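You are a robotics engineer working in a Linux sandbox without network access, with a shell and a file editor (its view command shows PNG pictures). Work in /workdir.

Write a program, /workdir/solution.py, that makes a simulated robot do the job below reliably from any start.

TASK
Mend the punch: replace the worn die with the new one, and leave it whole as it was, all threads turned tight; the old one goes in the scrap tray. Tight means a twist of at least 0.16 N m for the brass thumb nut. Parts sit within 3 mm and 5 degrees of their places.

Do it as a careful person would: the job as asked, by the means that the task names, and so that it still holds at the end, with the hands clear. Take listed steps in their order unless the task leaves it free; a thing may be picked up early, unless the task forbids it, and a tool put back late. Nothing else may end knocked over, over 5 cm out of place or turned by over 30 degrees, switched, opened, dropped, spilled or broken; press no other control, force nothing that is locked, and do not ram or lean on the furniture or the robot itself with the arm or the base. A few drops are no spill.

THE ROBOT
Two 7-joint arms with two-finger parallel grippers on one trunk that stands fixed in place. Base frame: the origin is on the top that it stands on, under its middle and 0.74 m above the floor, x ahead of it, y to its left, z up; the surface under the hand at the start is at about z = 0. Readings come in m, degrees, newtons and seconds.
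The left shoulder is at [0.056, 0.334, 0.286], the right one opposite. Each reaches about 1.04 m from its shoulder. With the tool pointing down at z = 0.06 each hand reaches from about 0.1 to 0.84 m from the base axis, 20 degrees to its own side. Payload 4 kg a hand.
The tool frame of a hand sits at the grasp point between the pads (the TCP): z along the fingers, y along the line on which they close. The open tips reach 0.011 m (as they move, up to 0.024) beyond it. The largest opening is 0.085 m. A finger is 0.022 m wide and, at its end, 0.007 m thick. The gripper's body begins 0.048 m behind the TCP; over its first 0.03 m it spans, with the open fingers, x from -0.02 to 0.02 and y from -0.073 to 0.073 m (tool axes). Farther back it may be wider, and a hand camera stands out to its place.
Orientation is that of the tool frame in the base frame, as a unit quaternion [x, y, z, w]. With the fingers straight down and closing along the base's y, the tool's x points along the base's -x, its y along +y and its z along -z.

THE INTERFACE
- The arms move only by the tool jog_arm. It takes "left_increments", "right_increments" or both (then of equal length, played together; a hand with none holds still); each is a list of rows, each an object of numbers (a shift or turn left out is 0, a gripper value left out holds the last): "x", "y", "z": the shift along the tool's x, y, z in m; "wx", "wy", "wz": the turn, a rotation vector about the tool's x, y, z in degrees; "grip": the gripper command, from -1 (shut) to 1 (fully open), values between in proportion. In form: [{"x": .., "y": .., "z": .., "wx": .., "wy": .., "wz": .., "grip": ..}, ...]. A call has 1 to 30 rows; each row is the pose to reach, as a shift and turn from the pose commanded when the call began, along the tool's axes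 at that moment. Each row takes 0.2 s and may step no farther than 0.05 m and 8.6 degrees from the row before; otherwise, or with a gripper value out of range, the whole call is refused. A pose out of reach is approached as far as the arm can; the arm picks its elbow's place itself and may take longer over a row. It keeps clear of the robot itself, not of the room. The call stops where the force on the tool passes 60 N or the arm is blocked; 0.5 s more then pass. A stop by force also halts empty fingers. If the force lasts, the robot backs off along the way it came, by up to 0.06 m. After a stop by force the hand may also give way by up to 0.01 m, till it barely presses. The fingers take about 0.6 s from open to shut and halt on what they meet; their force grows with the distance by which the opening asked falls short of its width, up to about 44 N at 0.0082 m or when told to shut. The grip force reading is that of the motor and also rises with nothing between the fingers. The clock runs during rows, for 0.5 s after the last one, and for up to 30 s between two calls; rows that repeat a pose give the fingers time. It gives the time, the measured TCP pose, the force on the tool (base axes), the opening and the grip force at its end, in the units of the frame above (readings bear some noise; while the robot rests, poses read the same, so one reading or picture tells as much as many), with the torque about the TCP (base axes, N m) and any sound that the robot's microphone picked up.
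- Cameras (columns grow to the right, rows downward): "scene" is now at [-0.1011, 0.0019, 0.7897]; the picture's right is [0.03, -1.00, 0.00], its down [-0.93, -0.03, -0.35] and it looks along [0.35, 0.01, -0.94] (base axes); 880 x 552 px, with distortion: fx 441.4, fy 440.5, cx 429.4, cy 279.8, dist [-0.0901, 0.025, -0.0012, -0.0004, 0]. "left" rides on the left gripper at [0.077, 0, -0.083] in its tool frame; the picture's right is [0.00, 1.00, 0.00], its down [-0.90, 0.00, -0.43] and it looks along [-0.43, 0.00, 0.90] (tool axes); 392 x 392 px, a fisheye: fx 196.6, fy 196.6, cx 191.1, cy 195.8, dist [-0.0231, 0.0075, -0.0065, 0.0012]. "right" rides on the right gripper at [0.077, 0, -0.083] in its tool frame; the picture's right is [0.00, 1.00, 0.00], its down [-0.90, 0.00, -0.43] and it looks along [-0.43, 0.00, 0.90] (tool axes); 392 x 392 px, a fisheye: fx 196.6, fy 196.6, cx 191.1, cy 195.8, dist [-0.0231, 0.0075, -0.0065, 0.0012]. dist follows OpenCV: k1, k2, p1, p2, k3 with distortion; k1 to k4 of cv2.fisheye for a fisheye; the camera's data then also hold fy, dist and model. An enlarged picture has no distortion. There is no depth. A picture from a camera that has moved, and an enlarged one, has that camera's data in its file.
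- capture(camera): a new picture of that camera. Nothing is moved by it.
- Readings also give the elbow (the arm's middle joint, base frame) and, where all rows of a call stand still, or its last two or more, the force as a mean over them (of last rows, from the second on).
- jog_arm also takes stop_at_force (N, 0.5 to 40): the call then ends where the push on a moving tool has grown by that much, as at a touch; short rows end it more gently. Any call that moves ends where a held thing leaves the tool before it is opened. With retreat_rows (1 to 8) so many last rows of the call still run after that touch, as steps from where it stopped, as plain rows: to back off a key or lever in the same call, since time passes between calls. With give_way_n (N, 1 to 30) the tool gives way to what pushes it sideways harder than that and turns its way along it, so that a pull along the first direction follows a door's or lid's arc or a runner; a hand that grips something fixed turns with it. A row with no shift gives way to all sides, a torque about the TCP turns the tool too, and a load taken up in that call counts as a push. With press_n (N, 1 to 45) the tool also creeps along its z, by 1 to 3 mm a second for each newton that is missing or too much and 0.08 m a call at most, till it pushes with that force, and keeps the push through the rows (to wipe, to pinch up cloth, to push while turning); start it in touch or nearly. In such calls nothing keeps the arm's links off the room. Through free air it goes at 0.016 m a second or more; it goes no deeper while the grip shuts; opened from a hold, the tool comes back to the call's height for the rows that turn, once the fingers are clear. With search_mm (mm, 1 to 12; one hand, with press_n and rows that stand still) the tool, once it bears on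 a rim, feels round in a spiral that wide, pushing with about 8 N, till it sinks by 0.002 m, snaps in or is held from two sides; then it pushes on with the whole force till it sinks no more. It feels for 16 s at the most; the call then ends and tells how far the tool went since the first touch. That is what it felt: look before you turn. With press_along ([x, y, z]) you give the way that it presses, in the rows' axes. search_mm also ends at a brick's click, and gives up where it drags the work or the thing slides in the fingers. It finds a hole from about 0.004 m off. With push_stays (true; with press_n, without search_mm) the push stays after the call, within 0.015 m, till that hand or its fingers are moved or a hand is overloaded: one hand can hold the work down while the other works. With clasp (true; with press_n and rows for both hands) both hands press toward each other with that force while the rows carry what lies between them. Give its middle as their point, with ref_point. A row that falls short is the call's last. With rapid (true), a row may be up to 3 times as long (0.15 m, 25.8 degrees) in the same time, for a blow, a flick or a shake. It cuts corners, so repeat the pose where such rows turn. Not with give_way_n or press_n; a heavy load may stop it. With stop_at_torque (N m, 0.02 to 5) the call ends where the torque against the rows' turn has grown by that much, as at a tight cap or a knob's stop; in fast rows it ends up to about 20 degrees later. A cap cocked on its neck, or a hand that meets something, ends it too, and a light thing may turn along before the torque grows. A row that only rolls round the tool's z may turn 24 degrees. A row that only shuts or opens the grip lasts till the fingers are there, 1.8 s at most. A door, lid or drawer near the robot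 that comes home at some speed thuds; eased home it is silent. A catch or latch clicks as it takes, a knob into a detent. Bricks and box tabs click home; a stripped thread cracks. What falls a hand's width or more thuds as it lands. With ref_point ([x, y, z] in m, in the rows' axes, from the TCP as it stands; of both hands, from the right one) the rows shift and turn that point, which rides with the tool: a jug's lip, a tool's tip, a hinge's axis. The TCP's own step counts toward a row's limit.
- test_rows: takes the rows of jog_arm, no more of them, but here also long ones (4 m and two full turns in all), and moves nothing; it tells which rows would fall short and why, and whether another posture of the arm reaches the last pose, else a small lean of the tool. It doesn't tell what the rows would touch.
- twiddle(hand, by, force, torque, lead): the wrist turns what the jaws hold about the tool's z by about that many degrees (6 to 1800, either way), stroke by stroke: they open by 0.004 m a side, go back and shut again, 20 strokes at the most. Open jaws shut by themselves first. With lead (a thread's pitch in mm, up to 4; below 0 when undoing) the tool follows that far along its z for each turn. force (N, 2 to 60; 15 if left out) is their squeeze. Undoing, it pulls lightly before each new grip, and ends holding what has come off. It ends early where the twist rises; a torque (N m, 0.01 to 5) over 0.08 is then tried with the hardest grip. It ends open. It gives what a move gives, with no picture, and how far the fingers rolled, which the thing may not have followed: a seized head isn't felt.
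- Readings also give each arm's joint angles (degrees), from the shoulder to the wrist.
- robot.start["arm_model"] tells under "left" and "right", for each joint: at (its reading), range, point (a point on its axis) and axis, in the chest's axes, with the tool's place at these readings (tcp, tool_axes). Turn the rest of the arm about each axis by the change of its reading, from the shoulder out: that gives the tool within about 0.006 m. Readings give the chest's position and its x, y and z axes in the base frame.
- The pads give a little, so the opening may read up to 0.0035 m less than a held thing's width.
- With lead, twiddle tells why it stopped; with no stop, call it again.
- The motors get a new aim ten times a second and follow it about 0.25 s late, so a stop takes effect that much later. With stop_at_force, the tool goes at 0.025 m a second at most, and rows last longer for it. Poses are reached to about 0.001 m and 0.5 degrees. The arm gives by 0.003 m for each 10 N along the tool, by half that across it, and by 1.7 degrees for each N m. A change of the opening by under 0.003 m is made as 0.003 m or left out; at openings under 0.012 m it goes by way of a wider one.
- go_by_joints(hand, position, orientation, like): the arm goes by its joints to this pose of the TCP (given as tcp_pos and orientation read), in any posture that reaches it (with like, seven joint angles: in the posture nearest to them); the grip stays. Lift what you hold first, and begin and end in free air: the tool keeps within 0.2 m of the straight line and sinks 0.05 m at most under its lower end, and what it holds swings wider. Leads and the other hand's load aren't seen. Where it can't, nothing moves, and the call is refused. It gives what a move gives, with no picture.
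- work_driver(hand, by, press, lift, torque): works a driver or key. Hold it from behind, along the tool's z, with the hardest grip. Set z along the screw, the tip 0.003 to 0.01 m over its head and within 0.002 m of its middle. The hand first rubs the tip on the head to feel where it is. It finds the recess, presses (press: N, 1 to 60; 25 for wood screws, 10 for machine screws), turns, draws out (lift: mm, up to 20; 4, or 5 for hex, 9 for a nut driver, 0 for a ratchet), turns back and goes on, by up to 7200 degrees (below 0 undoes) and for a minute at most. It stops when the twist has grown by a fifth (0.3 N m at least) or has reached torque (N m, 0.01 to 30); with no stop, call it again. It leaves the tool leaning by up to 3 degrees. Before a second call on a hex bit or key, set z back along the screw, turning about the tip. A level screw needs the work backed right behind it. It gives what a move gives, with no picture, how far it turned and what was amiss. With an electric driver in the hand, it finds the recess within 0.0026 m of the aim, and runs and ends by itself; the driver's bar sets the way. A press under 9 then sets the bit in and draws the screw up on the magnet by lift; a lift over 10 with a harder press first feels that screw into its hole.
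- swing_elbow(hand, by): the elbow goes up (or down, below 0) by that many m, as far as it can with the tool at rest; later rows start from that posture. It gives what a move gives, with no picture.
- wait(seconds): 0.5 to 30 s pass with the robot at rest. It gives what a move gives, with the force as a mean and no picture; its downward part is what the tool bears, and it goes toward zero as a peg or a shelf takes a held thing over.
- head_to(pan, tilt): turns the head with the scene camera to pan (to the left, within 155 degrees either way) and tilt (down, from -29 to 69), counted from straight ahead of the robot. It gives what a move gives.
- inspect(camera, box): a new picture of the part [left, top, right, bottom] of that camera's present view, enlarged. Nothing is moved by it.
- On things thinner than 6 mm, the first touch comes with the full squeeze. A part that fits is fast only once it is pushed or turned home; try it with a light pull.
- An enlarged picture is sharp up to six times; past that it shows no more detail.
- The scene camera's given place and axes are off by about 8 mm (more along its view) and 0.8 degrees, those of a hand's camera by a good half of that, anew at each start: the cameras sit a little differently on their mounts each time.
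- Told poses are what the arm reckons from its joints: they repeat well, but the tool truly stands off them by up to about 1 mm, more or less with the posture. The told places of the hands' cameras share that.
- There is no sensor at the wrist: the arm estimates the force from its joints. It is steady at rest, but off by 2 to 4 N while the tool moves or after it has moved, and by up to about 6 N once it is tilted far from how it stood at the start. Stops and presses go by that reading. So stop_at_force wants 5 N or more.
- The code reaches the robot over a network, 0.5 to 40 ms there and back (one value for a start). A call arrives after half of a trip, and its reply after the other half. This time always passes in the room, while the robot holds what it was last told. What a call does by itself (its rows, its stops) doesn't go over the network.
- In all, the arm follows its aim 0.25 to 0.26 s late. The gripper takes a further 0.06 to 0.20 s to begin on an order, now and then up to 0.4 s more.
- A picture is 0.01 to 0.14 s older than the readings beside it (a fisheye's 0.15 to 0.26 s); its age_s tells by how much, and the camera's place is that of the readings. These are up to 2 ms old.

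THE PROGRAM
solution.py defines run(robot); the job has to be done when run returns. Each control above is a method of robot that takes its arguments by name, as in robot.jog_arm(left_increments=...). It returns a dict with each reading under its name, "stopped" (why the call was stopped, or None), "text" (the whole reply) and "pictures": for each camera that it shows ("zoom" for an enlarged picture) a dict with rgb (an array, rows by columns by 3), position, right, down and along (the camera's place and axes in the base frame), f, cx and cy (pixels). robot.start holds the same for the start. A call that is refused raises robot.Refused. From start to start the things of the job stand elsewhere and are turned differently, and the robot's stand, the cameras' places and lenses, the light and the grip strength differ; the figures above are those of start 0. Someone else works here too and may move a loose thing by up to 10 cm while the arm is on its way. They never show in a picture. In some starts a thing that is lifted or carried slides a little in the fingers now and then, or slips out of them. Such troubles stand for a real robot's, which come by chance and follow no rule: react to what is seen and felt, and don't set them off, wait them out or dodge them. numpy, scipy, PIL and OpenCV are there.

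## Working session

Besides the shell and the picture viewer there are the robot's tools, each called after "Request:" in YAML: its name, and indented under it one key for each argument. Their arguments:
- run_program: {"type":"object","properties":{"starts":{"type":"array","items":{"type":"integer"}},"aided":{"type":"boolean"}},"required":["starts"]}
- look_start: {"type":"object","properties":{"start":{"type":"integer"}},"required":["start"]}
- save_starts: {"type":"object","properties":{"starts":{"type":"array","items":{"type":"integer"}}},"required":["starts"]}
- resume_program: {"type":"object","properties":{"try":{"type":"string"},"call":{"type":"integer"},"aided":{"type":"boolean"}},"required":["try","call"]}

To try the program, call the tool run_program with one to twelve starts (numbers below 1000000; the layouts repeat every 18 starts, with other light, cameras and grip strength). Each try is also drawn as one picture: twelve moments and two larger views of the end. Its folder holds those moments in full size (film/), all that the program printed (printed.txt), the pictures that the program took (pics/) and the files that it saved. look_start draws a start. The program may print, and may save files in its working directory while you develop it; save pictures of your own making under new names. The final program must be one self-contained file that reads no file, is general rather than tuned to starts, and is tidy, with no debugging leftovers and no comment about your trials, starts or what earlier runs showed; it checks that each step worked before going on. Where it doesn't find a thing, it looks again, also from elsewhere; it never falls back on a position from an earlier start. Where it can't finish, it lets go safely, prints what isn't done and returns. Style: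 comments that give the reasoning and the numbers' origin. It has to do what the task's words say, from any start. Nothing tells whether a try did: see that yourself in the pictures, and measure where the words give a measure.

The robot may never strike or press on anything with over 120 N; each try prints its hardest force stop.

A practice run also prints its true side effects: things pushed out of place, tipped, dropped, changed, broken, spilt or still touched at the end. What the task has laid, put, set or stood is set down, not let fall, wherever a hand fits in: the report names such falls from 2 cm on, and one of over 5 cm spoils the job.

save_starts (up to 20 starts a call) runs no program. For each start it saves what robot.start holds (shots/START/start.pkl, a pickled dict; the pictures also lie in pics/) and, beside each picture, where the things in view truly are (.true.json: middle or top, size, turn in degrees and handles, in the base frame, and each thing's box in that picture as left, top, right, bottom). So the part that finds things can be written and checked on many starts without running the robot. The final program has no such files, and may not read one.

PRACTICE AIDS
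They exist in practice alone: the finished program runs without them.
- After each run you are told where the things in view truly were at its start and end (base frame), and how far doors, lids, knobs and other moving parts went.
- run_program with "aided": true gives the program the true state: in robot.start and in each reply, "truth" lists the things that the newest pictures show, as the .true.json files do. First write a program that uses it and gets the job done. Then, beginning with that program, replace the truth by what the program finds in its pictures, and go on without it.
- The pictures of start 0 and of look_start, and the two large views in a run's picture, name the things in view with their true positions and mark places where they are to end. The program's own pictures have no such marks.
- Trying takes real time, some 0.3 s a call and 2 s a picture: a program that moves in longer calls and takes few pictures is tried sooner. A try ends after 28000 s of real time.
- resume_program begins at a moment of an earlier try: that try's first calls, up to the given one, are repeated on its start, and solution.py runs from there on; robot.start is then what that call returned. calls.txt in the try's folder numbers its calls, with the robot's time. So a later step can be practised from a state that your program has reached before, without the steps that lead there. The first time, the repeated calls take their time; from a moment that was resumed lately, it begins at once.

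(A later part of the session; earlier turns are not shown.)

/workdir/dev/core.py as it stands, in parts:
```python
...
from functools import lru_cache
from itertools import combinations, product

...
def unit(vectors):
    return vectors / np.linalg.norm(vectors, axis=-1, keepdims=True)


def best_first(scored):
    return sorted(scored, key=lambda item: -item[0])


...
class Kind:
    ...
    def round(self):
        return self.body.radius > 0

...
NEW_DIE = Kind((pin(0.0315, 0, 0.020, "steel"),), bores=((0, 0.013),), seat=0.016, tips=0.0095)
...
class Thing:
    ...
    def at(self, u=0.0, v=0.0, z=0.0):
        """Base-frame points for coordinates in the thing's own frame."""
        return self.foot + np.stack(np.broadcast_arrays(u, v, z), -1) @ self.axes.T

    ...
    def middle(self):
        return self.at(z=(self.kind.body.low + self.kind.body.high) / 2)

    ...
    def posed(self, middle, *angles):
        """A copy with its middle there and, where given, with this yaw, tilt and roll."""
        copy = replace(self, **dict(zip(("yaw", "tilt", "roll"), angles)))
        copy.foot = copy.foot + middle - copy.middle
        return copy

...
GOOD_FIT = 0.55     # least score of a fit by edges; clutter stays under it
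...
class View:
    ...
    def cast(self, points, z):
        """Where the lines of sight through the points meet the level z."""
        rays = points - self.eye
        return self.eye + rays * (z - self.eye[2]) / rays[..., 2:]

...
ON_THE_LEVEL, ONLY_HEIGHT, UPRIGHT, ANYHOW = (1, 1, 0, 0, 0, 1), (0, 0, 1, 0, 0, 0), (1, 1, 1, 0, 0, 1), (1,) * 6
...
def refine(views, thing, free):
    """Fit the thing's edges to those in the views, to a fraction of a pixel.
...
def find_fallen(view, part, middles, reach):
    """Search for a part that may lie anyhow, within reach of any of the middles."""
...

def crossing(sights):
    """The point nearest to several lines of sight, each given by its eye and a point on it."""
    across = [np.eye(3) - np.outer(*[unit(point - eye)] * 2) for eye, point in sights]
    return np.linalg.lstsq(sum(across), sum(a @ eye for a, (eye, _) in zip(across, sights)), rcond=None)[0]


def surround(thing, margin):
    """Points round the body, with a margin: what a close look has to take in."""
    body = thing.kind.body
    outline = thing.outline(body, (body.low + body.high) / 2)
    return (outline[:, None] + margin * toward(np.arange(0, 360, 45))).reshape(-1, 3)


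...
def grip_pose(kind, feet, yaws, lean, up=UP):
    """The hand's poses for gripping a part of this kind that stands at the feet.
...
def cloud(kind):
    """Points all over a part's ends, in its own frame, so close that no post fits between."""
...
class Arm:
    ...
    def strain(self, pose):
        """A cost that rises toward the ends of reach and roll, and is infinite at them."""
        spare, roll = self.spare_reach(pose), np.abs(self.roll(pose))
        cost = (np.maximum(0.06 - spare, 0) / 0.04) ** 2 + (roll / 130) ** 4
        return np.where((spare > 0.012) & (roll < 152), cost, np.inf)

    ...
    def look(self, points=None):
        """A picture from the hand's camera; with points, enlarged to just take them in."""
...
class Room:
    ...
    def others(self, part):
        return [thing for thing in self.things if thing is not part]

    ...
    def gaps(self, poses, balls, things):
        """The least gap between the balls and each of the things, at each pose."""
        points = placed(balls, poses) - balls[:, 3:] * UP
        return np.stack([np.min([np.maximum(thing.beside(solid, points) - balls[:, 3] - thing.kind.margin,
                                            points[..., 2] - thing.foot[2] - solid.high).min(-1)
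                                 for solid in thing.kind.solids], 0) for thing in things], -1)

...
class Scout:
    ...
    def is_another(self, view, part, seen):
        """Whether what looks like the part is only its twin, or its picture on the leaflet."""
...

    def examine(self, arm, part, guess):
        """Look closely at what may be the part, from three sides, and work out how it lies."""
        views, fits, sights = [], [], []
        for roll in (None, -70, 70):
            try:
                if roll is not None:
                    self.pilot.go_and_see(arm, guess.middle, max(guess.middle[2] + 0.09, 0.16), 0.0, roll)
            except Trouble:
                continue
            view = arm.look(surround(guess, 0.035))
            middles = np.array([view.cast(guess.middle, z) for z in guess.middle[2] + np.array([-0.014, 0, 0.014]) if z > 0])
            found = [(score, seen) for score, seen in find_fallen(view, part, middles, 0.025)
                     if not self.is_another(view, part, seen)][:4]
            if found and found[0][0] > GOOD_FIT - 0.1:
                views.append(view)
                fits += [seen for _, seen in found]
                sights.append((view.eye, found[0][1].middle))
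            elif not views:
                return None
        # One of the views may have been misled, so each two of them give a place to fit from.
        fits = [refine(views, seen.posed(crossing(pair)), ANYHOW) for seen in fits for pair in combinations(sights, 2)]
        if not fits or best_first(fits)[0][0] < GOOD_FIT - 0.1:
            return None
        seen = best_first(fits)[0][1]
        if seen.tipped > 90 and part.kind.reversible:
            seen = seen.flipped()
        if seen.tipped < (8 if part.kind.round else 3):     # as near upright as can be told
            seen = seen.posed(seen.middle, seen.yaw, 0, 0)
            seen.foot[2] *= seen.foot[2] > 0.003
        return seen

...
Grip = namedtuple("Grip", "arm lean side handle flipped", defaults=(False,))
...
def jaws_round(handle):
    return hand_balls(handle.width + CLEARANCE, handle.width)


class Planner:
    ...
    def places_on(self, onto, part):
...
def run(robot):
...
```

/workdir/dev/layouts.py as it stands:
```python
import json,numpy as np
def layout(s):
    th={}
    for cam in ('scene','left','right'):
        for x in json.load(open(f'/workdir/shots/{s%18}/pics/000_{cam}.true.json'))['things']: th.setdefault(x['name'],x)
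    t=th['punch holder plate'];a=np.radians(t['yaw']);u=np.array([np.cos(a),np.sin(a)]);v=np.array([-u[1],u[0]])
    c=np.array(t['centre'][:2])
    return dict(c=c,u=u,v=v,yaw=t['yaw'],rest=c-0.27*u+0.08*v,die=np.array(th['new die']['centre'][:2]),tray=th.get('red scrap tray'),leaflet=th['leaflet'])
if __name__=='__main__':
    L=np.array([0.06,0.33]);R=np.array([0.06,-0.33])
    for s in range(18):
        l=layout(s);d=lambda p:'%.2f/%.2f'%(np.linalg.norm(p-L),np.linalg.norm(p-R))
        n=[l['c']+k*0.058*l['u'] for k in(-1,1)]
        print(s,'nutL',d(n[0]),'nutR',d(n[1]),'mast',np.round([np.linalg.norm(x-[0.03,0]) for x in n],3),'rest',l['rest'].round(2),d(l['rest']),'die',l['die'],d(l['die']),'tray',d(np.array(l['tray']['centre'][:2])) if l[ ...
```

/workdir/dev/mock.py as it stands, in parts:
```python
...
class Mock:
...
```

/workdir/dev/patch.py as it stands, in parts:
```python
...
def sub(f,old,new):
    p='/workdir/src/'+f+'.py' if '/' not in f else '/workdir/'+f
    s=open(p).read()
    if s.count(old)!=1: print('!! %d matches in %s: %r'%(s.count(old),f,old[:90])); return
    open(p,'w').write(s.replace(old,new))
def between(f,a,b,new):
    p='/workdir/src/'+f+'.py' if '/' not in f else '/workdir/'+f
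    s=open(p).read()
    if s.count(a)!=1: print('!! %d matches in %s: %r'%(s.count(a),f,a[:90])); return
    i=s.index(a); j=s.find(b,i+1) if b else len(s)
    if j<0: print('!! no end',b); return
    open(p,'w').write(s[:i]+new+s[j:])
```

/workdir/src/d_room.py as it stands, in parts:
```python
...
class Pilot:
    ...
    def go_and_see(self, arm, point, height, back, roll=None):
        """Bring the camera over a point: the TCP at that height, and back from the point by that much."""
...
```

```bash
cd /workdir && cat dev/mock.py dev/hooks.py dev/build.sh dev/lg.sh dev/views.py dev/patch.py; cat /tmp/t.py
```

```text
"""kinematic stand-in for logic tests"""
import sys,pickle,time,io,contextlib
sys.path.insert(0,'/workdir/dev')
import core
from core import *
from layouts import layout
np.set_printoptions(precision=3,suppress=True,linewidth=200)
COL=dict(brass=(230,190,100),red=(190,50,45),steel=(235,235,240),amber=(170,120,50),dark=(50,50,55),blue=(70,90,115),wood=(200,160,120))
class Mock:
    class Refused(Exception): pass
    def __init__(s,n):
        s.start=st=pickle.load(open(f'/workdir/shots/{n}/start.pkl','rb')); l=layout(n); s.t=0; s.pics=0; s.calls=0
        s.f={h:(np.array(st[h+'_tcp_pos']),Rotation.from_quat(st[h+'_orientation']).as_matrix()) for h in('left','right')}; s.f0=dict(s.f)
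        s.w={'left':.085,'right':.085}; s.held={}; s.force=0; s.lag=0
        s.base=Thing('base',BASE,np.r_[l['c'],0],l['yaw'])
        s.parts=[Thing(nm,k,s.base.at(u,0,k.seat),l['yaw']) for nm,k,u in STACK]+[Thing('new die',NEW_DIE,np.r_[l['die'],0])]
        tr=Thing('tray',TRAY,np.r_[l['tray']['centre'][:2],0],l['tray']['yaw']) if l['tray'] else Thing('tray',TRAY,s.base.at(.29,.06),l['yaw'])
        if n%18==13: tr=Thing('tray',TRAY,s.base.at(.15,.045),l['yaw']-42)
        s.tray=tr; s.rest=Thing('rest',REST,np.r_[l['rest'],0],l['yaw'])
        s.turn={p:0 for p in s.parts if p.kind is NUT}
    def reply(s,**k):
        r={'stopped':None,'text':'','time_s':s.t}; s.calls+=1
        for h,(p,R) in s.f.items():
            sh=np.array([.06,.33 if h=='left' else -.33,.2858]); l=p-WRIST*R[:,2]-sh; d=np.linalg.norm(l); a=(UPPER_ARM**2-FOREARM**2+d*d)/2/d
            up=np.cross(np.cross(l,(0,0,1)),l); up/=np.linalg.norm(up)
            r.update({h+'_tcp_pos':p-s.lag*UP*(h in s.held),h+'_orientation':Rotation.from_matrix(R).as_quat(),h+'_gripper_width':s.w[h],h+'_force':[0,0,s.force],h+'_elbow':sh+l*a/d+up*np.sqrt(max(UPPER_ARM**2-a*a,1e-6))})
        r.update(k); return r
    def support(s,p):
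        if min(apart(p.foot,s.base.at(u)) for u in (0,*POSTS))<0.002: return p.kind.seat+(0.0075 if p.kind is NUT and p not in s.turn else 0)
        if apart(p.foot,s.rest.foot)<0.02: return REST.height
        if s.tray.beside(TRAY.body,p.foot)<-0.02: return .005
        return .024 if s.base.beside(BASE.body,p.foot)<0 else 0
    def jog_arm(s,**k):
        h='left' if 'left_increments' in k else 'right'; rows=k[h+'_increments']; p0,R0=s.f[h]; s.t+=.5; s.lag=0
        assert 1<=len(rows)<=30
        last=np.zeros(6)
        for r in rows:
            v=np.array([r.get(c,0) for c in('x','y','z','wx','wy','wz')],float); d=v-last; last=v; s.t+=.2
            assert np.linalg.norm(d[:3])<=.05 and np.linalg.norm(d[3:])<=(24 if not d[3:5].any() else 8.6),d
            p,R=s.f[h]=(p0+R0@v[:3],R0@Rotation.from_rotvec(v[3:],degrees=True).as_matrix()); pose=pose_of(p,R)
            if h in s.held:
                H=s.held[h]; q=H.part
                if q in s.turn:
                    s.turn[q]-=d[5]
                    if s.turn[q]<0: s.turn[q]=0; return s.reply(stopped='torque')
                    q.foot=np.r_[q.foot[:2],NUT.seat+s.turn[q]/360*PITCH]
                    if s.turn[q]>2150 and H.foot(pose)[2]>q.foot[2]+.002: del s.turn[q]
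                    else: s.lag=H.foot(pose)[2]-q.foot[2] if s.turn[q]>2000 else 0
                else:
                    q.foot,q.yaw=H.foot(pose),pose[3]+H.yaw; under=s.support(q)-q.foot[2]
                    if under>0.0005:
                        q.foot[2]+=under; s.f[h]=(p+(0,0,under),R)
                        if q.kind is NUT and q.foot[2]>.09: s.turn[q]=2160
                        return s.reply(stopped='force')
            if 'grip' in r:
                s.w[h]=(r['grip']+1)/2*.085; s.t+=.6
                if r['grip']>-1: s.held.pop(h,None)
                else:
                    for q in s.parts:
                        if np.linalg.norm(q.at(z=q.kind.tips+.008)-p-.017*R[:,2])<.008: s.held[h]=Hold(q,pose,Grip(0,0,0,0)); s.w[h]=q.kind.width
        return s.reply()
    def test_rows(s,**k):
        assert len(list(k.values())[0])<=30
        return {'text':'every row is in reach'}
    def wait(s,seconds): s.t+=seconds; return s.reply()
    def head_to(s,**k): return s.reply()
    def swing_elbow(s,**k): return s.reply()
    def twiddle(s,**k): s.held.pop(k['hand'],None); s.t+=11; return s.reply(stopped='the twist at the wrist rose to the torque asked for')
    def inspect(s,camera,box): return s.capture(camera,box)
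    def capture(s,camera,box=None):
        c=dict(s.start['pictures'][camera]); s.pics+=1
        if camera=='scene': return s.reply(pictures={'scene':c})
        (p,R),(p0,R0)=s.f[camera],s.f0[camera]; M=R@R0.T
        c['position']=p+M@(c['position']-p0)
        for a in('right','down','along'): c[a]=M@c[a]
        if box:
            lo,hi=np.tan((np.reshape(box,(2,2))-(c['cx'],c['cy']))/c['f']); f=392/(hi-lo).max()
            c.update(f=f,fy=f,model=None,cx=196-f*(lo+hi)[0]/2,cy=196-f*(lo+hi)[1]/2)
        v=View(c,()); im=np.full((392,392,3),170,np.uint8)
        def fill(P,col):
            if ((P-v.eye)@v.axes[:,2]).min()>0.01: cv2.fillConvexPoly(im,cv2.convexHull(np.rint(v.pixels(P)*16).astype(np.int32)),col,cv2.LINE_8,4)
        dense=lambda P:np.linspace(P,np.roll(P,1,0),6).reshape(-1,3)
        for t,so in sorted(((t,so) for t in s.parts+[s.base,s.tray,s.rest] for so in t.kind.solids),key=lambda x:x[0].foot[2]+(x[1].high if x[1].colour else x[1].low)):
            col=np.array(COL.get(so.colour,(200,200,200)),float)
            fill(np.vstack([dense(t.outline(so,z)) for z in(so.low,so.high)]),tuple(col*.7)); fill(dense(t.outline(so,so.high)),tuple(col))
            if so is t.kind.body:
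                for u,d in t.kind.bores: fill(t.outline(pin(d,0,0,u=u),so.high),(40,40,40))
        c['rgb']=im
        return s.reply(pictures={'zoom' if box else camera:c})
if __name__=='__main__':
    cl=Planner.choose_leg
    def choose(self,part,goal):
        leg=cl(self,part,goal); b=self.room.base; o=leg.place[:3]-b.foot; last=leg.onto is goal
        if goal is not b or not last: print('  %s %s%d(%.2f,%.2f)%s'%(part.name.split()[-1][:3] if 'plate' not in part.name else part.name[:3],leg.grip.arm.side[0],leg.grip.lean,o@toward(b.yaw),o@toward(b.yaw+90),'' if last else '*')+('' if abs(leg.put[4]-leg.grip.lean)<1 else '>%d'%leg.put[4]),end='')
        return leg
    Planner.choose_leg=choose
    for n in map(int,sys.argv[1:]):
        m=Mock(n); t=time.time(); print(n,end='')
        try: run(m)
        except Trouble as e: print('TROUBLE',e)
        print(' | sim %.0f calls %d pics %d cpu %.0f'%(m.t,m.calls,m.pics,time.time()-t),flush=True)


# ---- dev hooks
def _hook():
    import sys, pickle, time, traceback, functools
    G = globals()
    np.set_printoptions(precision=4, suppress=True, linewidth=250)
    log = open('log.txt', 'w', buffering=1)
    S = dict(n=0, t=0.0, truth=None, depth=0, pic=0)
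    KN = {id(v): k for k, v in G.items() if isinstance(v, Kind)}
    TN = dict(NUT='brass thumb nut', SPRING='red urethane spring', NEW_DIE='new die', WORN_DIE='worn die', STRIPPER='yellow stripper plate',
              HOLDER='punch holder plate', TRAY='red scrap tray')
    rec = open('views.pkl', 'wb')

    def P(*a):
        print('%4d %6.1f ' % (S['n'], S['t']) + ' ' * S['depth'], *a, file=log)

    def tprint(*a, **k):
        if 'file' in k:
            return _print(*a, **k)
        P('PRINT', *a); _print('%d:' % S['n'], *a)
    import builtins
    _print = builtins.print
    G['print'] = tprint
    call = Rig.call

    def logged(self, control, **k):
        r = call(self, control, **k)
        S['n'] += 1; S['t'] = r.get('time_s', S['t'])
        if r.get('pictures'):
            S['truth'] = r.get('truth'); S['pic'] = S['n']
            for p in r['pictures'].values():
                p['n'] = S['n']; p['truth'] = r.get('truth')
        side = k.get('hand') or ('left' if 'left_increments' in k else 'right' if 'right_increments' in k else None)
        if side:
            a = self.arms[side == 'right']; rows = k.get(side + '_increments', ())
            opt = {x: y for x, y in k.items() if 'incr' not in x and x != 'hand'}
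            P('.', control[:5], side[0], len(rows), opt or '', 'p', a.told_pose[:3], 'y%.1f l%.1f' % tuple(a.told_pose[3:]), 'w%.4f' % a.opening,
              'F', a.read('force').round(1), 'Tz%.2f' % a.read('torque')[2], 'J7 %.0f' % a.read('joint angles')[6],
              ('STOP ' + str(r['stopped'])[:110]) if r['stopped'] else '', 'REACH' if 'out of reach' in r['text'] else '',
              ' | '.join(l for l in r['text'].split('\n') if 'sound' in l.lower() or 'heard' in l.lower()), ' | '.join(l for l in r['text'].split('\n') if not l.startswith(('left_', 'right_', 'time', 'chest', 'head'))) if control == 'twiddle' or 'search_mm' in k else '')
        return r
    Rig.call = logged

    def miss(thing, truth):
        name = TN.get(KN.get(id(thing.kind)))
        c = [t for t in truth or () if t.get('name') == name and 'centre' in t]
        if not c:
            return ''
        cl = thing.foot + cloud(thing.kind) @ thing.axes.T; mid = (cl.min(0) + cl.max(0)) / 2
        t = min(c, key=lambda t: np.linalg.norm(t['centre'] - mid))
        return 'miss mm %s top %.1f tilt %.0f/%s' % ((1000 * (mid[:2] - t['centre'][:2])).round(1), 1000 * (cl[:, 2].max() - t['foot_top_z'][1]), thing.tipped, t.get('tilt')) + \
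            ('' if thing.kind.round else ' yaw %.1f' % wrap(thing.yaw - t['yaw'], 90))

    def seeing(name):
        f = G[name]

        @functools.wraps(f)
        def w(view, thing, *a, **k):
            r = f(view, thing, *a, **k)
            kn = KN.get(id(thing.kind))
            pickle.dump(dict(f=name, pic=view.picture, spheres=view.spheres, eye=view.eye, axes=view.axes, grey=view.grey,
                             kind=kn, name=thing.name, foot=thing.foot, yaw=thing.yaw, tilt=thing.tilt, roll=thing.roll, args=a), rec); rec.flush()
            rs = r if isinstance(r, list) else [r]
            P('SEE', name, 'pic', view.picture.get('n'), thing.name, 'scores', ['%.2f' % x[0] for x in rs[:3]],
              *(('at', rs[0][1].foot, 'moved mm', (1000 * (rs[0][1].foot - thing.foot)).round(1), 'dyaw %.1f' % (rs[0][1].yaw - thing.yaw), miss(rs[0][1], view.picture.get('truth')))
                if rs and rs[0][1] is not None else ('NONE; guess', miss(thing, view.picture.get('truth')))))
            return r
        G[name] = w
    for name in ('find_by_edges', 'find_in_hand', 'find_by_colour', 'find_fallen'):
        seeing(name)

    def step(cls, name):
        f = getattr(cls, name)

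        def w(self, *a, **k):
            P('>', name, *[x.name if isinstance(x, Thing) else x.side if isinstance(x, Arm) else '' for x in a]); S['depth'] += 1
            try:
                r = f(self, *a, **k)
                if isinstance(r, Leg):
                    P('LEG', r.grip.arm.side, r.grip.lean, 'flip' * r.grip.flipped, 'pick', r.pick, 'put', r.put, 'onto', r.onto and r.onto.name)
                if name == 'calibrate':
                    P('MOUNT', a[0].mount, [miss(m, S['truth']) for m in a[1]])
                if name == 'examine':
                    P('EXAMINED', *((r.middle, 'ypr %.0f %.0f %.0f' % (r.yaw, r.tilt, r.roll), miss(r, S['truth'])) if r else ('no', miss(a[2], S['truth']))))
                if name == 'survey':
                    P('ROOM', [(t.name, t.foot.round(3).tolist(), round(float(t.yaw), 1)) for t in self.room.things])
                return r
            except Exception as e:
                P('! %s in %s: %s' % (type(e).__name__, name, e)); raise
            finally:
                S['depth'] -= 1
        setattr(cls, name, w)
    for name in ('survey calibrate search examine move choose_leg take fit set_down find_again unscrew screw_on').split():
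        for cls in (Job, Scout, Planner, Pilot):
            if hasattr(cls, name):
                step(cls, name)
    if '_stage' in G:
        _stage(P, S)
    real = G['run']

    def run(robot):
        t = time.process_time()
        for p in robot.start['pictures'].values():
            p['n'] = 0; p['truth'] = robot.start.get('truth')
        try:
            real(robot)
        except Exception:
            P(traceback.format_exc()); _print(traceback.format_exc()[-600:])
        _print('END sim %.0f calls %d cpu %.0f' % (S['t'], S['n'], time.process_time() - t))
    return run


_real_run = run


def run(robot):
    globals()['run'] = _real_run
    _hook()(robot)
#!/bin/bash
# build.sh [hooks]
cd /workdir; cat src/[a-z]_*.py > dev/core.py
if [ -n "$1" ]; then cat dev/core.py dev/$1.py > solution.py; else cp dev/core.py solution.py; fi
#!/bin/bash
# lg.sh run from to [width]
awk -v a=$2 -v b=$3 '($1>=a && $1<=b)' /workdir/runs/$1/log.txt | sed -e 's/find_by_//' -e "s/'//g" -e 's/  */ /g' -e 's/jog_a //' -e 's/stopped in row \([0-9]*\) ([a-z]* hand): /r\1 /' -e 's/the force on the tool changed by as much as was asked; the commanded pose[a-z ]*/touch /' -e 's/; the commanded pose is now the measured one//' | grep -v "> park" | cut -c1-${4:-220}
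import sys,pickle,glob
sys.path.insert(0,'/workdir/dev')
import core
from core import *
np.set_printoptions(precision=4,suppress=True,linewidth=200)
def load(run):
    f=open(f'/workdir/runs/{run}/views.pkl','rb')
    while True:
        try: r=pickle.load(f)
        except EOFError: return
        v=View(r['pic'],r['spheres']); v.eye,v.axes,v.grey=r['eye'],r['axes'],r['grey']
        r['view']=v; r['n']=r['pic'].get('n'); r['run']=run
        r['thing']=Thing(r['name'],getattr(core,r['kind']),r['foot'],r['yaw'],r.get('tilt',0),r.get('roll',0)) if r['kind'] and hasattr(core,r['kind']) else None
        yield r
def sheet(ims,cols,out='/tmp/m.png',size=320):
    ims=[cv2.resize(i,(size,size*i.shape[0]//i.shape[1]),interpolation=cv2.INTER_AREA) for i in ims]
    h=max(i.shape[0] for i in ims); M=np.zeros((-(-len(ims)//cols)*h,cols*size,3),np.uint8)
    for k,i in enumerate(ims): M[k//cols*h:k//cols*h+i.shape[0],k%cols*size:k%cols*size+size]=i
    cv2.imwrite(out,M[...,::-1])
def lab(r,pts=None,text=''):
    im=np.array(r['pic']['rgb'],np.uint8).copy()
    if pts is not None:
        for x,y in r['view'].pixels(pts): cv2.circle(im,(int(round(x)),int(round(y))),1,(0,255,0),-1)
    cv2.putText(im,f"{r['run'][9:]}:{r['n']} {r['name']} {text}",(4,int(im.shape[1]/22)),0,im.shape[1]/700,(255,0,255),max(1,im.shape[1]//400)); return im
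if __name__=='__main__':
    ns=set(map(int,sys.argv[3:])); ims={}
    for r in load(sys.argv[1]):
        if r['n'] in ns: ims[r['n']]=lab(r)
    sheet(list(ims.values()),min(len(ims),1300//int(sys.argv[2])),size=int(sys.argv[2]))
"""tiny helper: sub(file, old, new)"""
def sub(f,old,new):
    p='/workdir/src/'+f+'.py' if '/' not in f else '/workdir/'+f
    s=open(p).read()
    if s.count(old)!=1: print('!! %d matches in %s: %r'%(s.count(old),f,old[:90])); return
    open(p,'w').write(s.replace(old,new))
def between(f,a,b,new):
    p='/workdir/src/'+f+'.py' if '/' not in f else '/workdir/'+f
    s=open(p).read()
    if s.count(a)!=1: print('!! %d matches in %s: %r'%(s.count(a),f,a[:90])); return
    i=s.index(a); j=s.find(b,i+1) if b else len(s)
    if j<0: print('!! no end',b); return
    open(p,'w').write(s[:i]+new+s[j:])
import sys,os; sys.path[:0]=['/workdir','/workdir/dev']; os.makedirs('/tmp/h',exist_ok=True); os.chdir('/tmp/h')
import solution; sys.modules['core']=solution
import mock
solution.run(mock.Mock(int(sys.argv[1])))
```

```bash
cd /workdir && dev/build.sh hooks && cat > /tmp/dbg.py <<'E'
import sys; sys.path.insert(0,'/workdir/dev')
import mock, core
from core import *
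cl=Planner.choose_leg
def choose(self,part,goal):
    if part.name=='new die':
        room=self.room
        print([(t.name,t.foot) for t in room.things])
        g=Grip(self.main,0,0,NEW_DIE)
        pl=self.places_on(goal,part); print(pl)
        yaws=np.arange(0,360,15)
        poses=grip_pose(NEW_DIE,pl[0,:3],yaws,0)
        gp=room.gaps(poses,jaws_round(NEW_DIE),room.others(part))
        for y,r,p in zip(yaws,gp,poses): print(y,room.others(part)[r.argmin()].name,r.min().round(4),self.main.strain(p))
        legs=list(self.legs(part,goal)); print(len(legs))
        raise SystemExit
    return cl(self,part,goal)
Planner.choose_leg=choose
run(mock.Mock(8))
E
export OMP_NUM_THREADS=1; python3 /tmp/dbg.py
```

```text
[('mast', array([0., 0., 0.])), ("mast's foot", array([0., 0., 0.])), ('pedestal', array([0.06, 0.33, 0.  ])), ('pedestal', array([ 0.06, -0.33,  0.  ])), ('punch', array([0.17 , 0.096, 0.   ])), ('worn die', array([ 0.242, -0.189,  0.005])), ('stripper plate', array([ 0.38 , -0.288,  0.   ])), ('left spring', array([0.29, 0.09, 0.  ])), ('right spring', array([ 0.38, -0.18, -0.  ])), ('holder plate', array([0.236, 0.37 , 0.045])), ('left nut', array([ 0.254,  0.234, -0.   ])), ('right nut', array([ 0.308, -0.036,  0.   ])), ('leaflet', array([0.495, 0.121, 0.   ])), ('scrap tray', array([ 0.244, -0.19 ,  0.   ])), ('new die', array([ 0.175,  0.005, -0.001])), ('rest', array([0.236, 0.37 , 0.   ])), ('wall', array([0.584, 0.118, 0.   ]))]
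[[  0.17    0.096   0.016 -86.995   0.   ]]
0 punch -0.0151 0.11380012663726141
15 punch -0.0146 0.04692542965896833
30 punch -0.0011 0.015013610522121306
45 punch 0.0015 0.003032100868947605
60 punch 0.0015 0.00020238507092070938
75 punch 0.0015 2.2876024960424652e-10
90 punch 0.0015 0.0001545361724320278
105 punch 0.0015 0.002649635461148021
120 punch 0.0015 0.013722993383366381
135 punch 0.0015 0.043866357956791426
150 punch 0.001 0.1078255299283737
165 punch -0.009 0.22460036277430986
180 punch -0.0151 0.4174447627000426
195 punch -0.0146 0.7138666886402613
210 punch -0.0011 1.1456281522589005
225 punch 0.0015 1.7487452179491425
240 punch 0.0015 inf
255 punch 0.0015 inf
270 punch 0.0015 inf
285 punch 0.0015 1.7965403627196963
300 punch 0.0015 1.1804709056439655
315 punch 0.0015 0.7383379591372372
330 punch 0.001 0.43383869119550766
345 punch -0.009 0.23492432254401965
0
```

```bash
cd /workdir && export OMP_NUM_THREADS=1; python3 /tmp/t.py 8 >/dev/null; grep -n -A40 "search new die" /tmp/h/log.txt | grep -v " \. " | cut -c1-250 | head -30
```

```text
30:  25   44.7   > search new die right
32-  28   48.5    SEE find_fallen pic 28 new die scores ['0.97', '0.89', '0.83'] at [0.2604 0.018  0.0093] moved mm [ 3.8 -4.3  9.3] dyaw 93.0 
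33-  28   48.5    > examine right new die new die
34-  30   49.0     SEE find_fallen pic 30 new die scores ['0.98', '0.98', '0.92'] at [0.2591 0.0181 0.0003] moved mm [ 2.4 -4.2  0.3] dyaw 93.0 
36-  33   54.4     SEE find_fallen pic 33 new die scores ['0.92', '0.89', '0.85'] at [0.2472 0.02   0.001 ] moved mm [-9.5 -2.3  1. ] dyaw 192.9 
38-  36   60.0     SEE find_fallen pic 36 new die scores ['0.92', '0.89', '0.86'] at [0.2665 0.0091 0.0011] moved mm [  9.9 -13.1   1.1] dyaw -29.1 
39-  36   60.0     EXAMINED no 
40-  36   60.0    > examine right new die new die
41-  38   60.5     SEE find_fallen pic 38 new die scores ['0.56', '0.54', '0.47'] at [ 0.1694 -0.0004  0.0029] moved mm [-87.3 -22.6   2.9] dyaw 178.8 
43-  41   65.9     SEE find_fallen pic 41 new die scores ['0.76', '0.74', '0.71'] at [ 0.1832 -0.0153  0.018 ] moved mm [-73.5 -37.5  18. ] dyaw -84.9 
45-  44   71.7     SEE find_fallen pic 44 new die scores ['0.60', '0.47', '0.45'] at [0.1836 0.0215 0.0299] moved mm [-73.1  -0.7  29.9] dyaw 5.0 
46-  44   71.7     EXAMINED no 
47-  44   71.7    > examine right new die new die
48-  46   72.2     SEE find_fallen pic 46 new die scores ['0.62', '0.48', '0.47'] at [0.1635 0.0207 0.0285] moved mm [-93.1  -1.5  28.5] dyaw 187.0 
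50-  49   78.0     SEE find_fallen pic 49 new die scores ['0.48', '0.46', '0.46'] at [0.1548 0.011  0.012 ] moved mm [-101.8  -11.2   12. ] dyaw -83.5 
52-  52   83.8     SEE find_fallen pic 52 new die scores ['0.40', '0.39', '0.39'] at [0.1831 0.0157 0.0333] moved mm [-73.6  -6.5  33.3] dyaw 4.0 
53-  52   83.8     EXAMINED no 
55-  55   86.2    SEE find_fallen pic 55 new die scores ['0.90', '0.78', '0.77'] at [ 0.1762 -0.0168  0.0034] moved mm [-80.5 -39.    3.4] dyaw -84.0 
56-  55   86.2    > examine right new die new die
57-  57   86.7     SEE find_fallen pic 57 new die scores ['0.77', '0.72', '0.53'] at [0.1712 0.0047 0.0099] moved mm [-85.4 -17.5   9.9] dyaw 95.7 
59-  60   92.5     SEE find_fallen pic 60 new die scores ['0.74', '0.73', '0.73'] at [ 0.1831 -0.0153  0.0182] moved mm [-73.5 -37.5  18.2] dyaw -83.9 
61-  63   98.3     SEE find_fallen pic 63 new die scores ['0.50', '0.48', '0.46'] at [0.1676 0.0157 0.0001] moved mm [-89.1  -6.5   0.1] dyaw 186.4 
62-  63   98.3     EXAMINED [ 0.1753 -0.0052 -0.0004] ypr -177 -1 -88 
63-  63   98.3   > search rest right
65-  66  101.7    SEE find_by_colour pic 66 rest scores ['0.98'] at [0.236 0.37  0.   ] moved mm [ 4. -6.  0.] dyaw 0.0 
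66-  66  101.7   ROOM [('mast', [0.0, 0.0, 0.0], 0.0), ("mast's foot", [0.0, 0.0, 0.0], 0.0), ('pedestal', [0.06, 0.33, 0.0], 0.0), ('pedestal', [0.06, -0.33, 0.0], 0.0), ('punch', [0.17, 0.096, 0.0], -87.0), ('worn die', [0.17, 0.096, 0.016], -87.0)
67-  66  101.7  > move right nut 
68-  66  101.7   > choose_leg right nut 
69-  66  101.7    LEG right 0  pick [  0.173    0.0381   0.1231 345.       0.    ] put [ 0.308  -0.036   0.0271 75.      0.    ] onto None
70-  66  101.7   > take right nut 
```

```bash
cd /workdir && head -32 /tmp/h/log.txt | cut -c1-220; mkdir -p runs/mock; cp /tmp/h/views.pkl runs/mock/; python3 dev/views.py mock 320 28 30 33 36 55 57 60 63; python3 -c "
import sys; sys.path.insert(0,'dev')
from layouts import layout
print(layout(8))"
```

```text
   0    0.0  > survey
   0    0.0   SEE find_by_colour pic 0 punch scores ['0.53'] at [0.178 0.1   0.   ] moved mm [-122.  100.    0.] dyaw 3.0 
   1    4.7   . jog_a l 21  p [0.292  0.5714 0.36  ] y-41.5 l0.0 w0.0850 F [0. 0. 0.] Tz0.00 J7 134    
   2    9.4   . jog_a l 21  p [0.0599 0.6301 0.36  ] y90.0 l0.0 w0.0850 F [0. 0. 0.] Tz0.00 J7 134    
   3   14.1   . jog_a r 21  p [ 0.3825 -0.4859  0.3147] y41.5 l-0.0 w0.0850 F [0. 0. 0.] Tz-0.02 J7 136    
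   4   18.8   . jog_a r 21  p [ 0.0599 -0.6299  0.36  ] y-90.0 l0.0 w0.0850 F [0. 0. 0.] Tz-0.02 J7 136    
   7   19.3   SEE find_by_colour pic 7 punch scores ['0.53'] at [0.178 0.1   0.   ] moved mm [-122.  100.    0.] dyaw 3.0 
   7   19.3   SEE find_by_colour pic 7 rest scores ['0.71'] at [0.24 0.38 0.  ] moved mm [ 62. 280.   0.] dyaw 0.0 
   8   25.4   . jog_a r 28  p [0.1506 0.0248 0.28  ] y70.0 l0.0 w0.0850 F [0. 0. 0.] Tz-0.02 J7 136    
  10   25.9   > calibrate right 
  11   28.0    . jog_a r 8  p [0.132  0.0614 0.283 ] y40.0 l-0.0 w0.0850 F [0. 0. 0.] Tz-0.02 J7 136    
  13   28.5    SEE find_by_edges pic 13 nut scores ['0.91', '0.31', '0.28'] at [0.167  0.1538 0.096 ] moved mm [-8.  -4.1  0. ] dyaw 0.0 
  13   28.5    SEE find_by_edges pic 13 nut scores ['0.94', '0.31', '0.25'] at [0.173  0.0381 0.096 ] moved mm [-8. -4.  0.] dyaw 0.0 
  14   32.0    . jog_a r 15  p [0.147  0.1153 0.168 ] y-40.0 l0.0 w0.0850 F [0. 0. 0.] Tz-0.02 J7 136    
  16   32.5    SEE find_by_edges pic 16 nut scores ['0.96', '0.23', '0.23'] at [0.1669 0.154  0.096 ] moved mm [-0.   0.1  0. ] dyaw 0.0 
  16   32.5    SEE find_by_edges pic 16 nut scores ['0.95', '0.32', '0.23'] at [0.173  0.0381 0.096 ] moved mm [0. 0. 0.] dyaw 0.0 
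  17   37.2    . jog_a r 21  p [0.1648 0.0665 0.168 ] y80.0 l0.0 w0.0850 F [0. 0. 0.] Tz-0.02 J7 136    
  19   37.7    SEE find_by_edges pic 19 nut scores ['0.98', '0.32', '0.30'] at [0.167  0.1539 0.096 ] moved mm [0. 0. 0.] dyaw 0.0 
  19   37.7    SEE find_by_edges pic 19 nut scores ['0.97', '0.31', '0.25'] at [0.173  0.0381 0.096 ] moved mm [-0. -0.  0.] dyaw 0.0 
  20   42.0    . jog_a r 19  p [0.1995 0.1012 0.168 ] y190.0 l-0.0 w0.0850 F [0. 0. 0.] Tz-0.02 J7 136    
  22   42.5    SEE find_by_edges pic 22 nut scores ['0.96', '0.26', '0.22'] at [0.167 0.154 0.096] moved mm [0.  0.1 0. ] dyaw 0.0 
  22   42.5    SEE find_by_edges pic 22 nut scores ['0.96', '0.26'] at [0.1731 0.0381 0.096 ] moved mm [0. 0. 0.] dyaw 0.0 
  23   44.2    . jog_a r 6  p [0.1996 0.1012 0.283 ] y190.0 l-0.0 w0.0850 F [0. 0. 0.] Tz-0.02 J7 136    
  25   44.7    SEE find_by_edges pic 25 nut scores ['0.95', '0.29', '0.27'] at [0.1669 0.1539 0.096 ] moved mm [-0. -0.  0.] dyaw 0.0 
  25   44.7    SEE find_by_edges pic 25 nut scores ['0.95', '0.28', '0.27'] at [0.173  0.0381 0.096 ] moved mm [-0. -0.  0.] dyaw 0.0 
  25   44.7    MOUNT [-0.      0.     -0.0001  0.      0.0001 -0.0001] ['', '']
  25   44.7   SEE find_by_colour pic 7 rest scores ['0.71'] at [0.232 0.376 0.   ] moved mm [ 62. 280.   0.] dyaw 0.0 
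  25   44.7   SEE find_by_colour pic 7 scrap tray scores ['0.75'] at [ 0.244 -0.188  0.   ] moved mm [  74. -284.    0.] dyaw -3.0 
  25   44.7   SEE find_by_edges pic 7 new die scores ['0.83', '0.49', '0.46'] at [ 0.2567  0.0222 -0.    ] moved mm [ 86.7 -73.8  -0. ] dyaw -6.0 
  25   44.7   > search new die right
  26   48.0    . jog_a r 14  p [ 0.2967 -0.0471  0.22  ] y120.0 l-0.0 w0.0850 F [0. 0. 0.] Tz-0.02 J7 136    
  28   48.5    SEE find_fallen pic 28 new die scores ['0.97', '0.89', '0.83'] at [0.2604 0.018  0.0093] moved mm [ 3.8 -4.3  9.3] dyaw 93.0 
{'c': array([0.17 , 0.096]), 'u': array([ 0.05233596, -0.99862953]), 'v': array([0.99862953, 0.05233596]), 'yaw': -87.0, 'rest': array([0.23575965, 0.36981685]), 'die': array([0.259, 0.018]), 'tray': {'name': 'red scrap tray', 'centre': [0.245, -0.191, 0.016], 'size': [0.14, 0.1, 0.032], 'yaw': -87.0, 'tilt': 0, 'foot_top_z': [0.0, 0.032], 'box': [489, 242, 577, 304]}, 'leaflet': {'name': 'leaflet', 'centre': [0.46, 0.107, 0.133], 'size': [0.42, 0.193, 0.265], 'yaw': -76.0, 'tilt': 0, 'foot_top_z': [0.0, 0.265], 'box': [207, 41, 485, 244]}}
```

View /tmp/m.png

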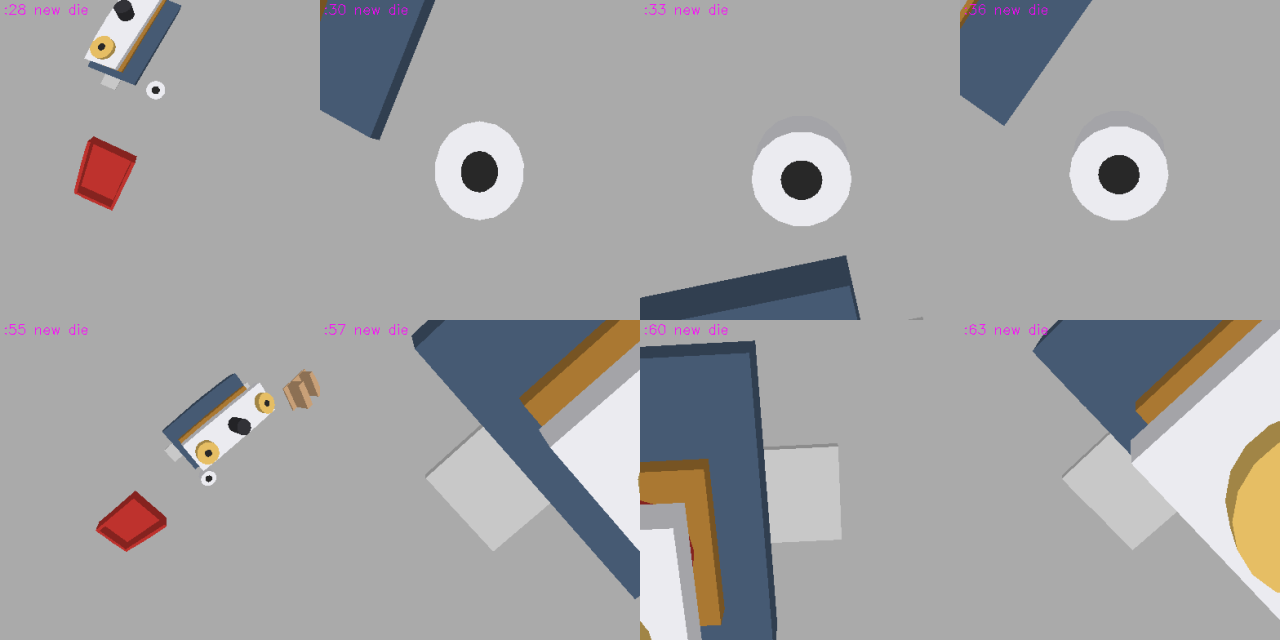

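```bash
cd /workdir && cat > /tmp/p.py <<'E'
import sys; sys.path.insert(0,'/workdir/dev')
from patch import *
between('e_scout','    def examine(','        if seen.tipped > 90','''    def examine(self, arm, part, guess):
        """Look closely at what may be the part, from three sides, and work out how it lies."""
        views, starts = [], []
        for roll in (None, -70, 70):
            try:
                if roll is not None:
                    self.pilot.go_and_see(arm, guess.middle, max(guess.middle[2] + 0.09, 0.16), 0.0, roll)
            except Trouble:
                continue
            view = arm.look(surround(guess, 0.035))
            middles = np.array([view.cast(guess.middle, z) for z in guess.middle[2] + np.array([-0.014, 0, 0.014]) if z > 0])
            found = [seen for score, seen in find_fallen(view, part, middles, 0.025)
                     if score > GOOD_FIT - 0.1 and not self.is_another(view, part, seen)][:5]
            if found:
                views.append(view)
                # One view tells the distance only roughly, so the joint fit starts from several.
                starts += [seen.posed(seen.middle + away * unit(seen.middle - view.eye))
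                           for seen in found for away in np.linspace(-0.012, 0.012, 5)]
            elif not views:
                return None
        fits = [seen for score, seen in best_first(refine(views, start, ANYHOW) for start in starts)
                if score > GOOD_FIT - 0.1 and seen.at(*cloud(part.kind).T)[:, 2].min() > -0.005]
        if len(views) < 2 or not fits:
            return None
        seen = fits[0]
''')
between('b_vision','def crossing(','def surround(','')
sub('a_things','from itertools import combinations, product','from itertools import product')
E
python3 /tmp/p.py; dev/build.sh hooks; export OMP_NUM_THREADS=1; (python3 dev/mock.py 0 1 2 3 4 5 6 7 8 > /tmp/a.txt 2>&1 & python3 dev/mock.py 9 10 11 12 13 14 15 16 17 > /tmp/b.txt 2>&1; wait); cat /tmp/a.txt /tmp/b.txt | cut -c1-400
```

```text
0  nut r0(0.26,0.19)  nut r0(-0.14,0.08)  hol r10(-0.27,0.08)  spr r0(0.16,0.03)  spr r0(0.35,0.21)  str r0(0.30,0.30)  die r0(0.00,0.09)*  die r-10(0.29,0.06)  die r-20(0.44,0.13)*>-10  die r-10(0.42,0.17)* | sim 854 calls 432 pics 60 cpu 78
1  nut r0(0.01,0.12)  nut r0(-0.11,0.11)  hol r0(-0.27,0.08)  spr r0(0.24,0.19)  spr r0(-0.18,-0.03)  str r0(0.33,0.25)  die r0(0.29,0.06)>-24  die r-20(0.14,0.10)*>-10  str r0(0.33,0.25)*  str r0(0.33,0.25)*  str r0(0.33,0.25)* | sim 862 calls 449 pics 62 cpu 37
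2  nut r0(0.15,0.07)  nut r0(-0.16,0.04)  hol r10(-0.27,0.08)  spr r0(0.35,0.21)  spr r0(-0.22,0.20)  str r0(-0.07,-0.11)  die r0(0.29,0.06)>-17  die r-10(0.04,0.10)* | sim 768 calls 377 pics 50 cpu 22
3  nut r0(-0.13,0.12)  nut r0(-0.04,0.11)  hol r0(-0.27,0.08)  spr r0(-0.18,-0.02)  spr r0(-0.21,0.19)  str r0(-0.31,0.21)  die r0(0.04,0.11)*  die r-10(0.27,0.05)>-24  die r-17(0.04,0.11)* | sim 791 calls 397 pics 52 cpu 27
4  nut r0(0.12,0.12)  nut r0(-0.13,0.10)  hol r17(-0.27,0.08)  spr r0(0.19,0.19)  spr r0(0.28,0.19)  str r0(0.39,0.20)  die r0(0.29,0.06)>-10  hol r20(-0.27,0.08)* | sim 806 calls 404 pics 56 cpu 53
5  nut l0(0.10,0.13)  nut l0(-0.12,0.11)  hol l0(-0.27,0.09)  spr l0(-0.04,0.13)  spr l0(-0.17,-0.04)  str l0(-0.29,0.28)  str l0(-0.29,0.28)  die l0(0.26,0.06)>24 | sim 761 calls 384 pics 53 cpu 53
6  nut r0(0.14,0.11)  nut r0(-0.17,0.00)  hol r10(-0.27,0.08)  spr r0(0.06,0.11)  spr r0(0.22,0.17)  str r0(0.36,0.26)  str r0(0.36,0.26)  die r0(0.29,0.06)>-17 | sim 765 calls 377 pics 50 cpu 23
7  nut r0(0.14,0.09)  nut r0(-0.07,0.13)  hol r-10(-0.27,0.09)  hol r-20(-0.27,0.09)  hol r20(-0.27,0.09)  spr r0(-0.14,0.14)  spr r0(0.36,0.18)  str r0(0.48,0.12)  str r0(0.48,0.12)  die r0(0.29,0.05)>-10 | sim 847 calls 432 pics 60 cpu 66
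8  nut r0(0.16,0.13)  nut r0(-0.13,0.09)  hol r10(-0.27,0.08)  hol r10(-0.27,0.08)  hol r10(-0.27,0.08)  spr r0(0.29,0.20)  spr r0(0.01,0.12)  str r0(0.39,0.19)  die r0(0.29,0.06)>-10  str r0(0.39,0.19)* | sim 865 calls 452 pics 66 cpu 89
9  nut r0(0.06,0.13)  nut r0(-0.13,0.11)  hol r10(-0.27,0.08)  spr r0(-0.03,0.12)  spr r0(0.28,0.20)  str r0(0.46,0.14)  die r0(0.29,0.06) | sim 763 calls 372 pics 51 cpu 43
10  nut r0(0.16,0.06)  nut r0(0.37,0.20)  hol r17(-0.27,0.09)  spr r0(0.45,0.13)  spr r0(-0.13,0.09)  str r0(0.53,0.07)  str r-10(0.50,0.04)  die r0(0.29,0.06)  str r-10(0.52,0.05)*  hol r20(-0.27,0.09)* | sim 884 calls 455 pics 66 cpu 83
11  nut r0(0.15,0.07)  nut r0(-0.18,-0.01)  hol r17(-0.27,0.08)  spr r0(0.38,0.18)  spr r0(-0.14,0.12)  str r0(-0.03,0.11)  die r0(0.29,0.06)>-10 | sim 742 calls 363 pics 48 cpu 21
12  nut r0(0.06,0.13)  nut r0(-0.19,-0.02)  hol r10(-0.27,0.08)  spr r0(0.14,0.09)  spr r0(-0.02,0.13)  str r0(0.22,0.21)  die r0(0.29,0.05)>-17 | sim 760 calls 371 pics 51 cpu 54
13  nut r0(0.26,0.14)  nut r0(-0.13,0.11)  hol r10(-0.27,0.08)  spr r0(-0.01,0.12)  spr r0(0.33,0.20)  str r0(0.26,0.27)  die r0(0.17,0.04)the tray is not where it was; trying again
  die r0(0.15,0.05)  die r-24(0.41,0.16)* | sim 786 calls 382 pics 51 cpu 21
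14  nut r0(-0.13,0.12)  nut r0(-0.04,0.11)  hol r17(-0.27,0.09)  spr r0(0.37,0.20)  spr r0(0.03,0.12)  str r0(0.47,0.13)  str r-10(0.47,0.11)  die r0(0.29,0.06)  str r-10(0.47,0.13)*  str r0(0.49,0.13)* | sim 883 calls 456 pics 63 cpu 56
15  nut l0(-0.18,-0.02)  nut l0(-0.29,0.21)  hol l0(-0.27,0.08)  hol l0(-0.27,0.08)  spr l0(-0.38,0.17)  spr l0(-0.14,0.07)  str l0(-0.14,-0.10)  die l0(-0.38,0.25)*  die r-10(0.28,-0.10)there is no way to carry the new die; trying again
there is no way to carry the new die; trying again
there is no way to carry the new die; trying again
there is no way to carry the new die; trying again
there is no way to carry the new die; trying again
there is no way to carry the new die; trying again
there is no way to carry the new die; trying again
there is no way to carry the new die; trying again
there is no way to carry the new die; trying again
there is no way to carry the new die; trying again
there is no way to carry the new die; trying again
there is no way to carry the new die; trying again
Stopped: the new die could not be moved.
Not done: new die to the punch; stripper plate to the punch; left spring to the punch; right spring to the punch; holder plate to the punch; left nut to the punch; right nut to the punch
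 | sim 481 calls 254 pics 42 cpu 76
16  nut r0(0.09,0.13)  nut r0(-0.15,0.06)  hol r17(-0.27,0.08)  spr r0(0.20,0.18)  spr r0(0.02,0.11)  str r0(0.29,0.23)  str r0(0.29,0.23)  die r0(0.29,0.06)  die r0(0.16,0.11)*  str r0(0.29,0.23)*  hol r20(-0.27,0.08)* | sim 890 calls 475 pics 68 cpu 79
17  nut l0(0.15,0.12)  nut l0(-0.18,0.00)  hol l0(-0.27,0.08)  spr l0(0.07,0.10)  spr l0(-0.14,0.07)  str l0(-0.03,-0.13)  str l0(-0.03,-0.13)  die l0(0.23,-0.00)>10  die l-10(-0.26,-0.02)* | sim 775 calls 391 pics 52 cpu 21
```

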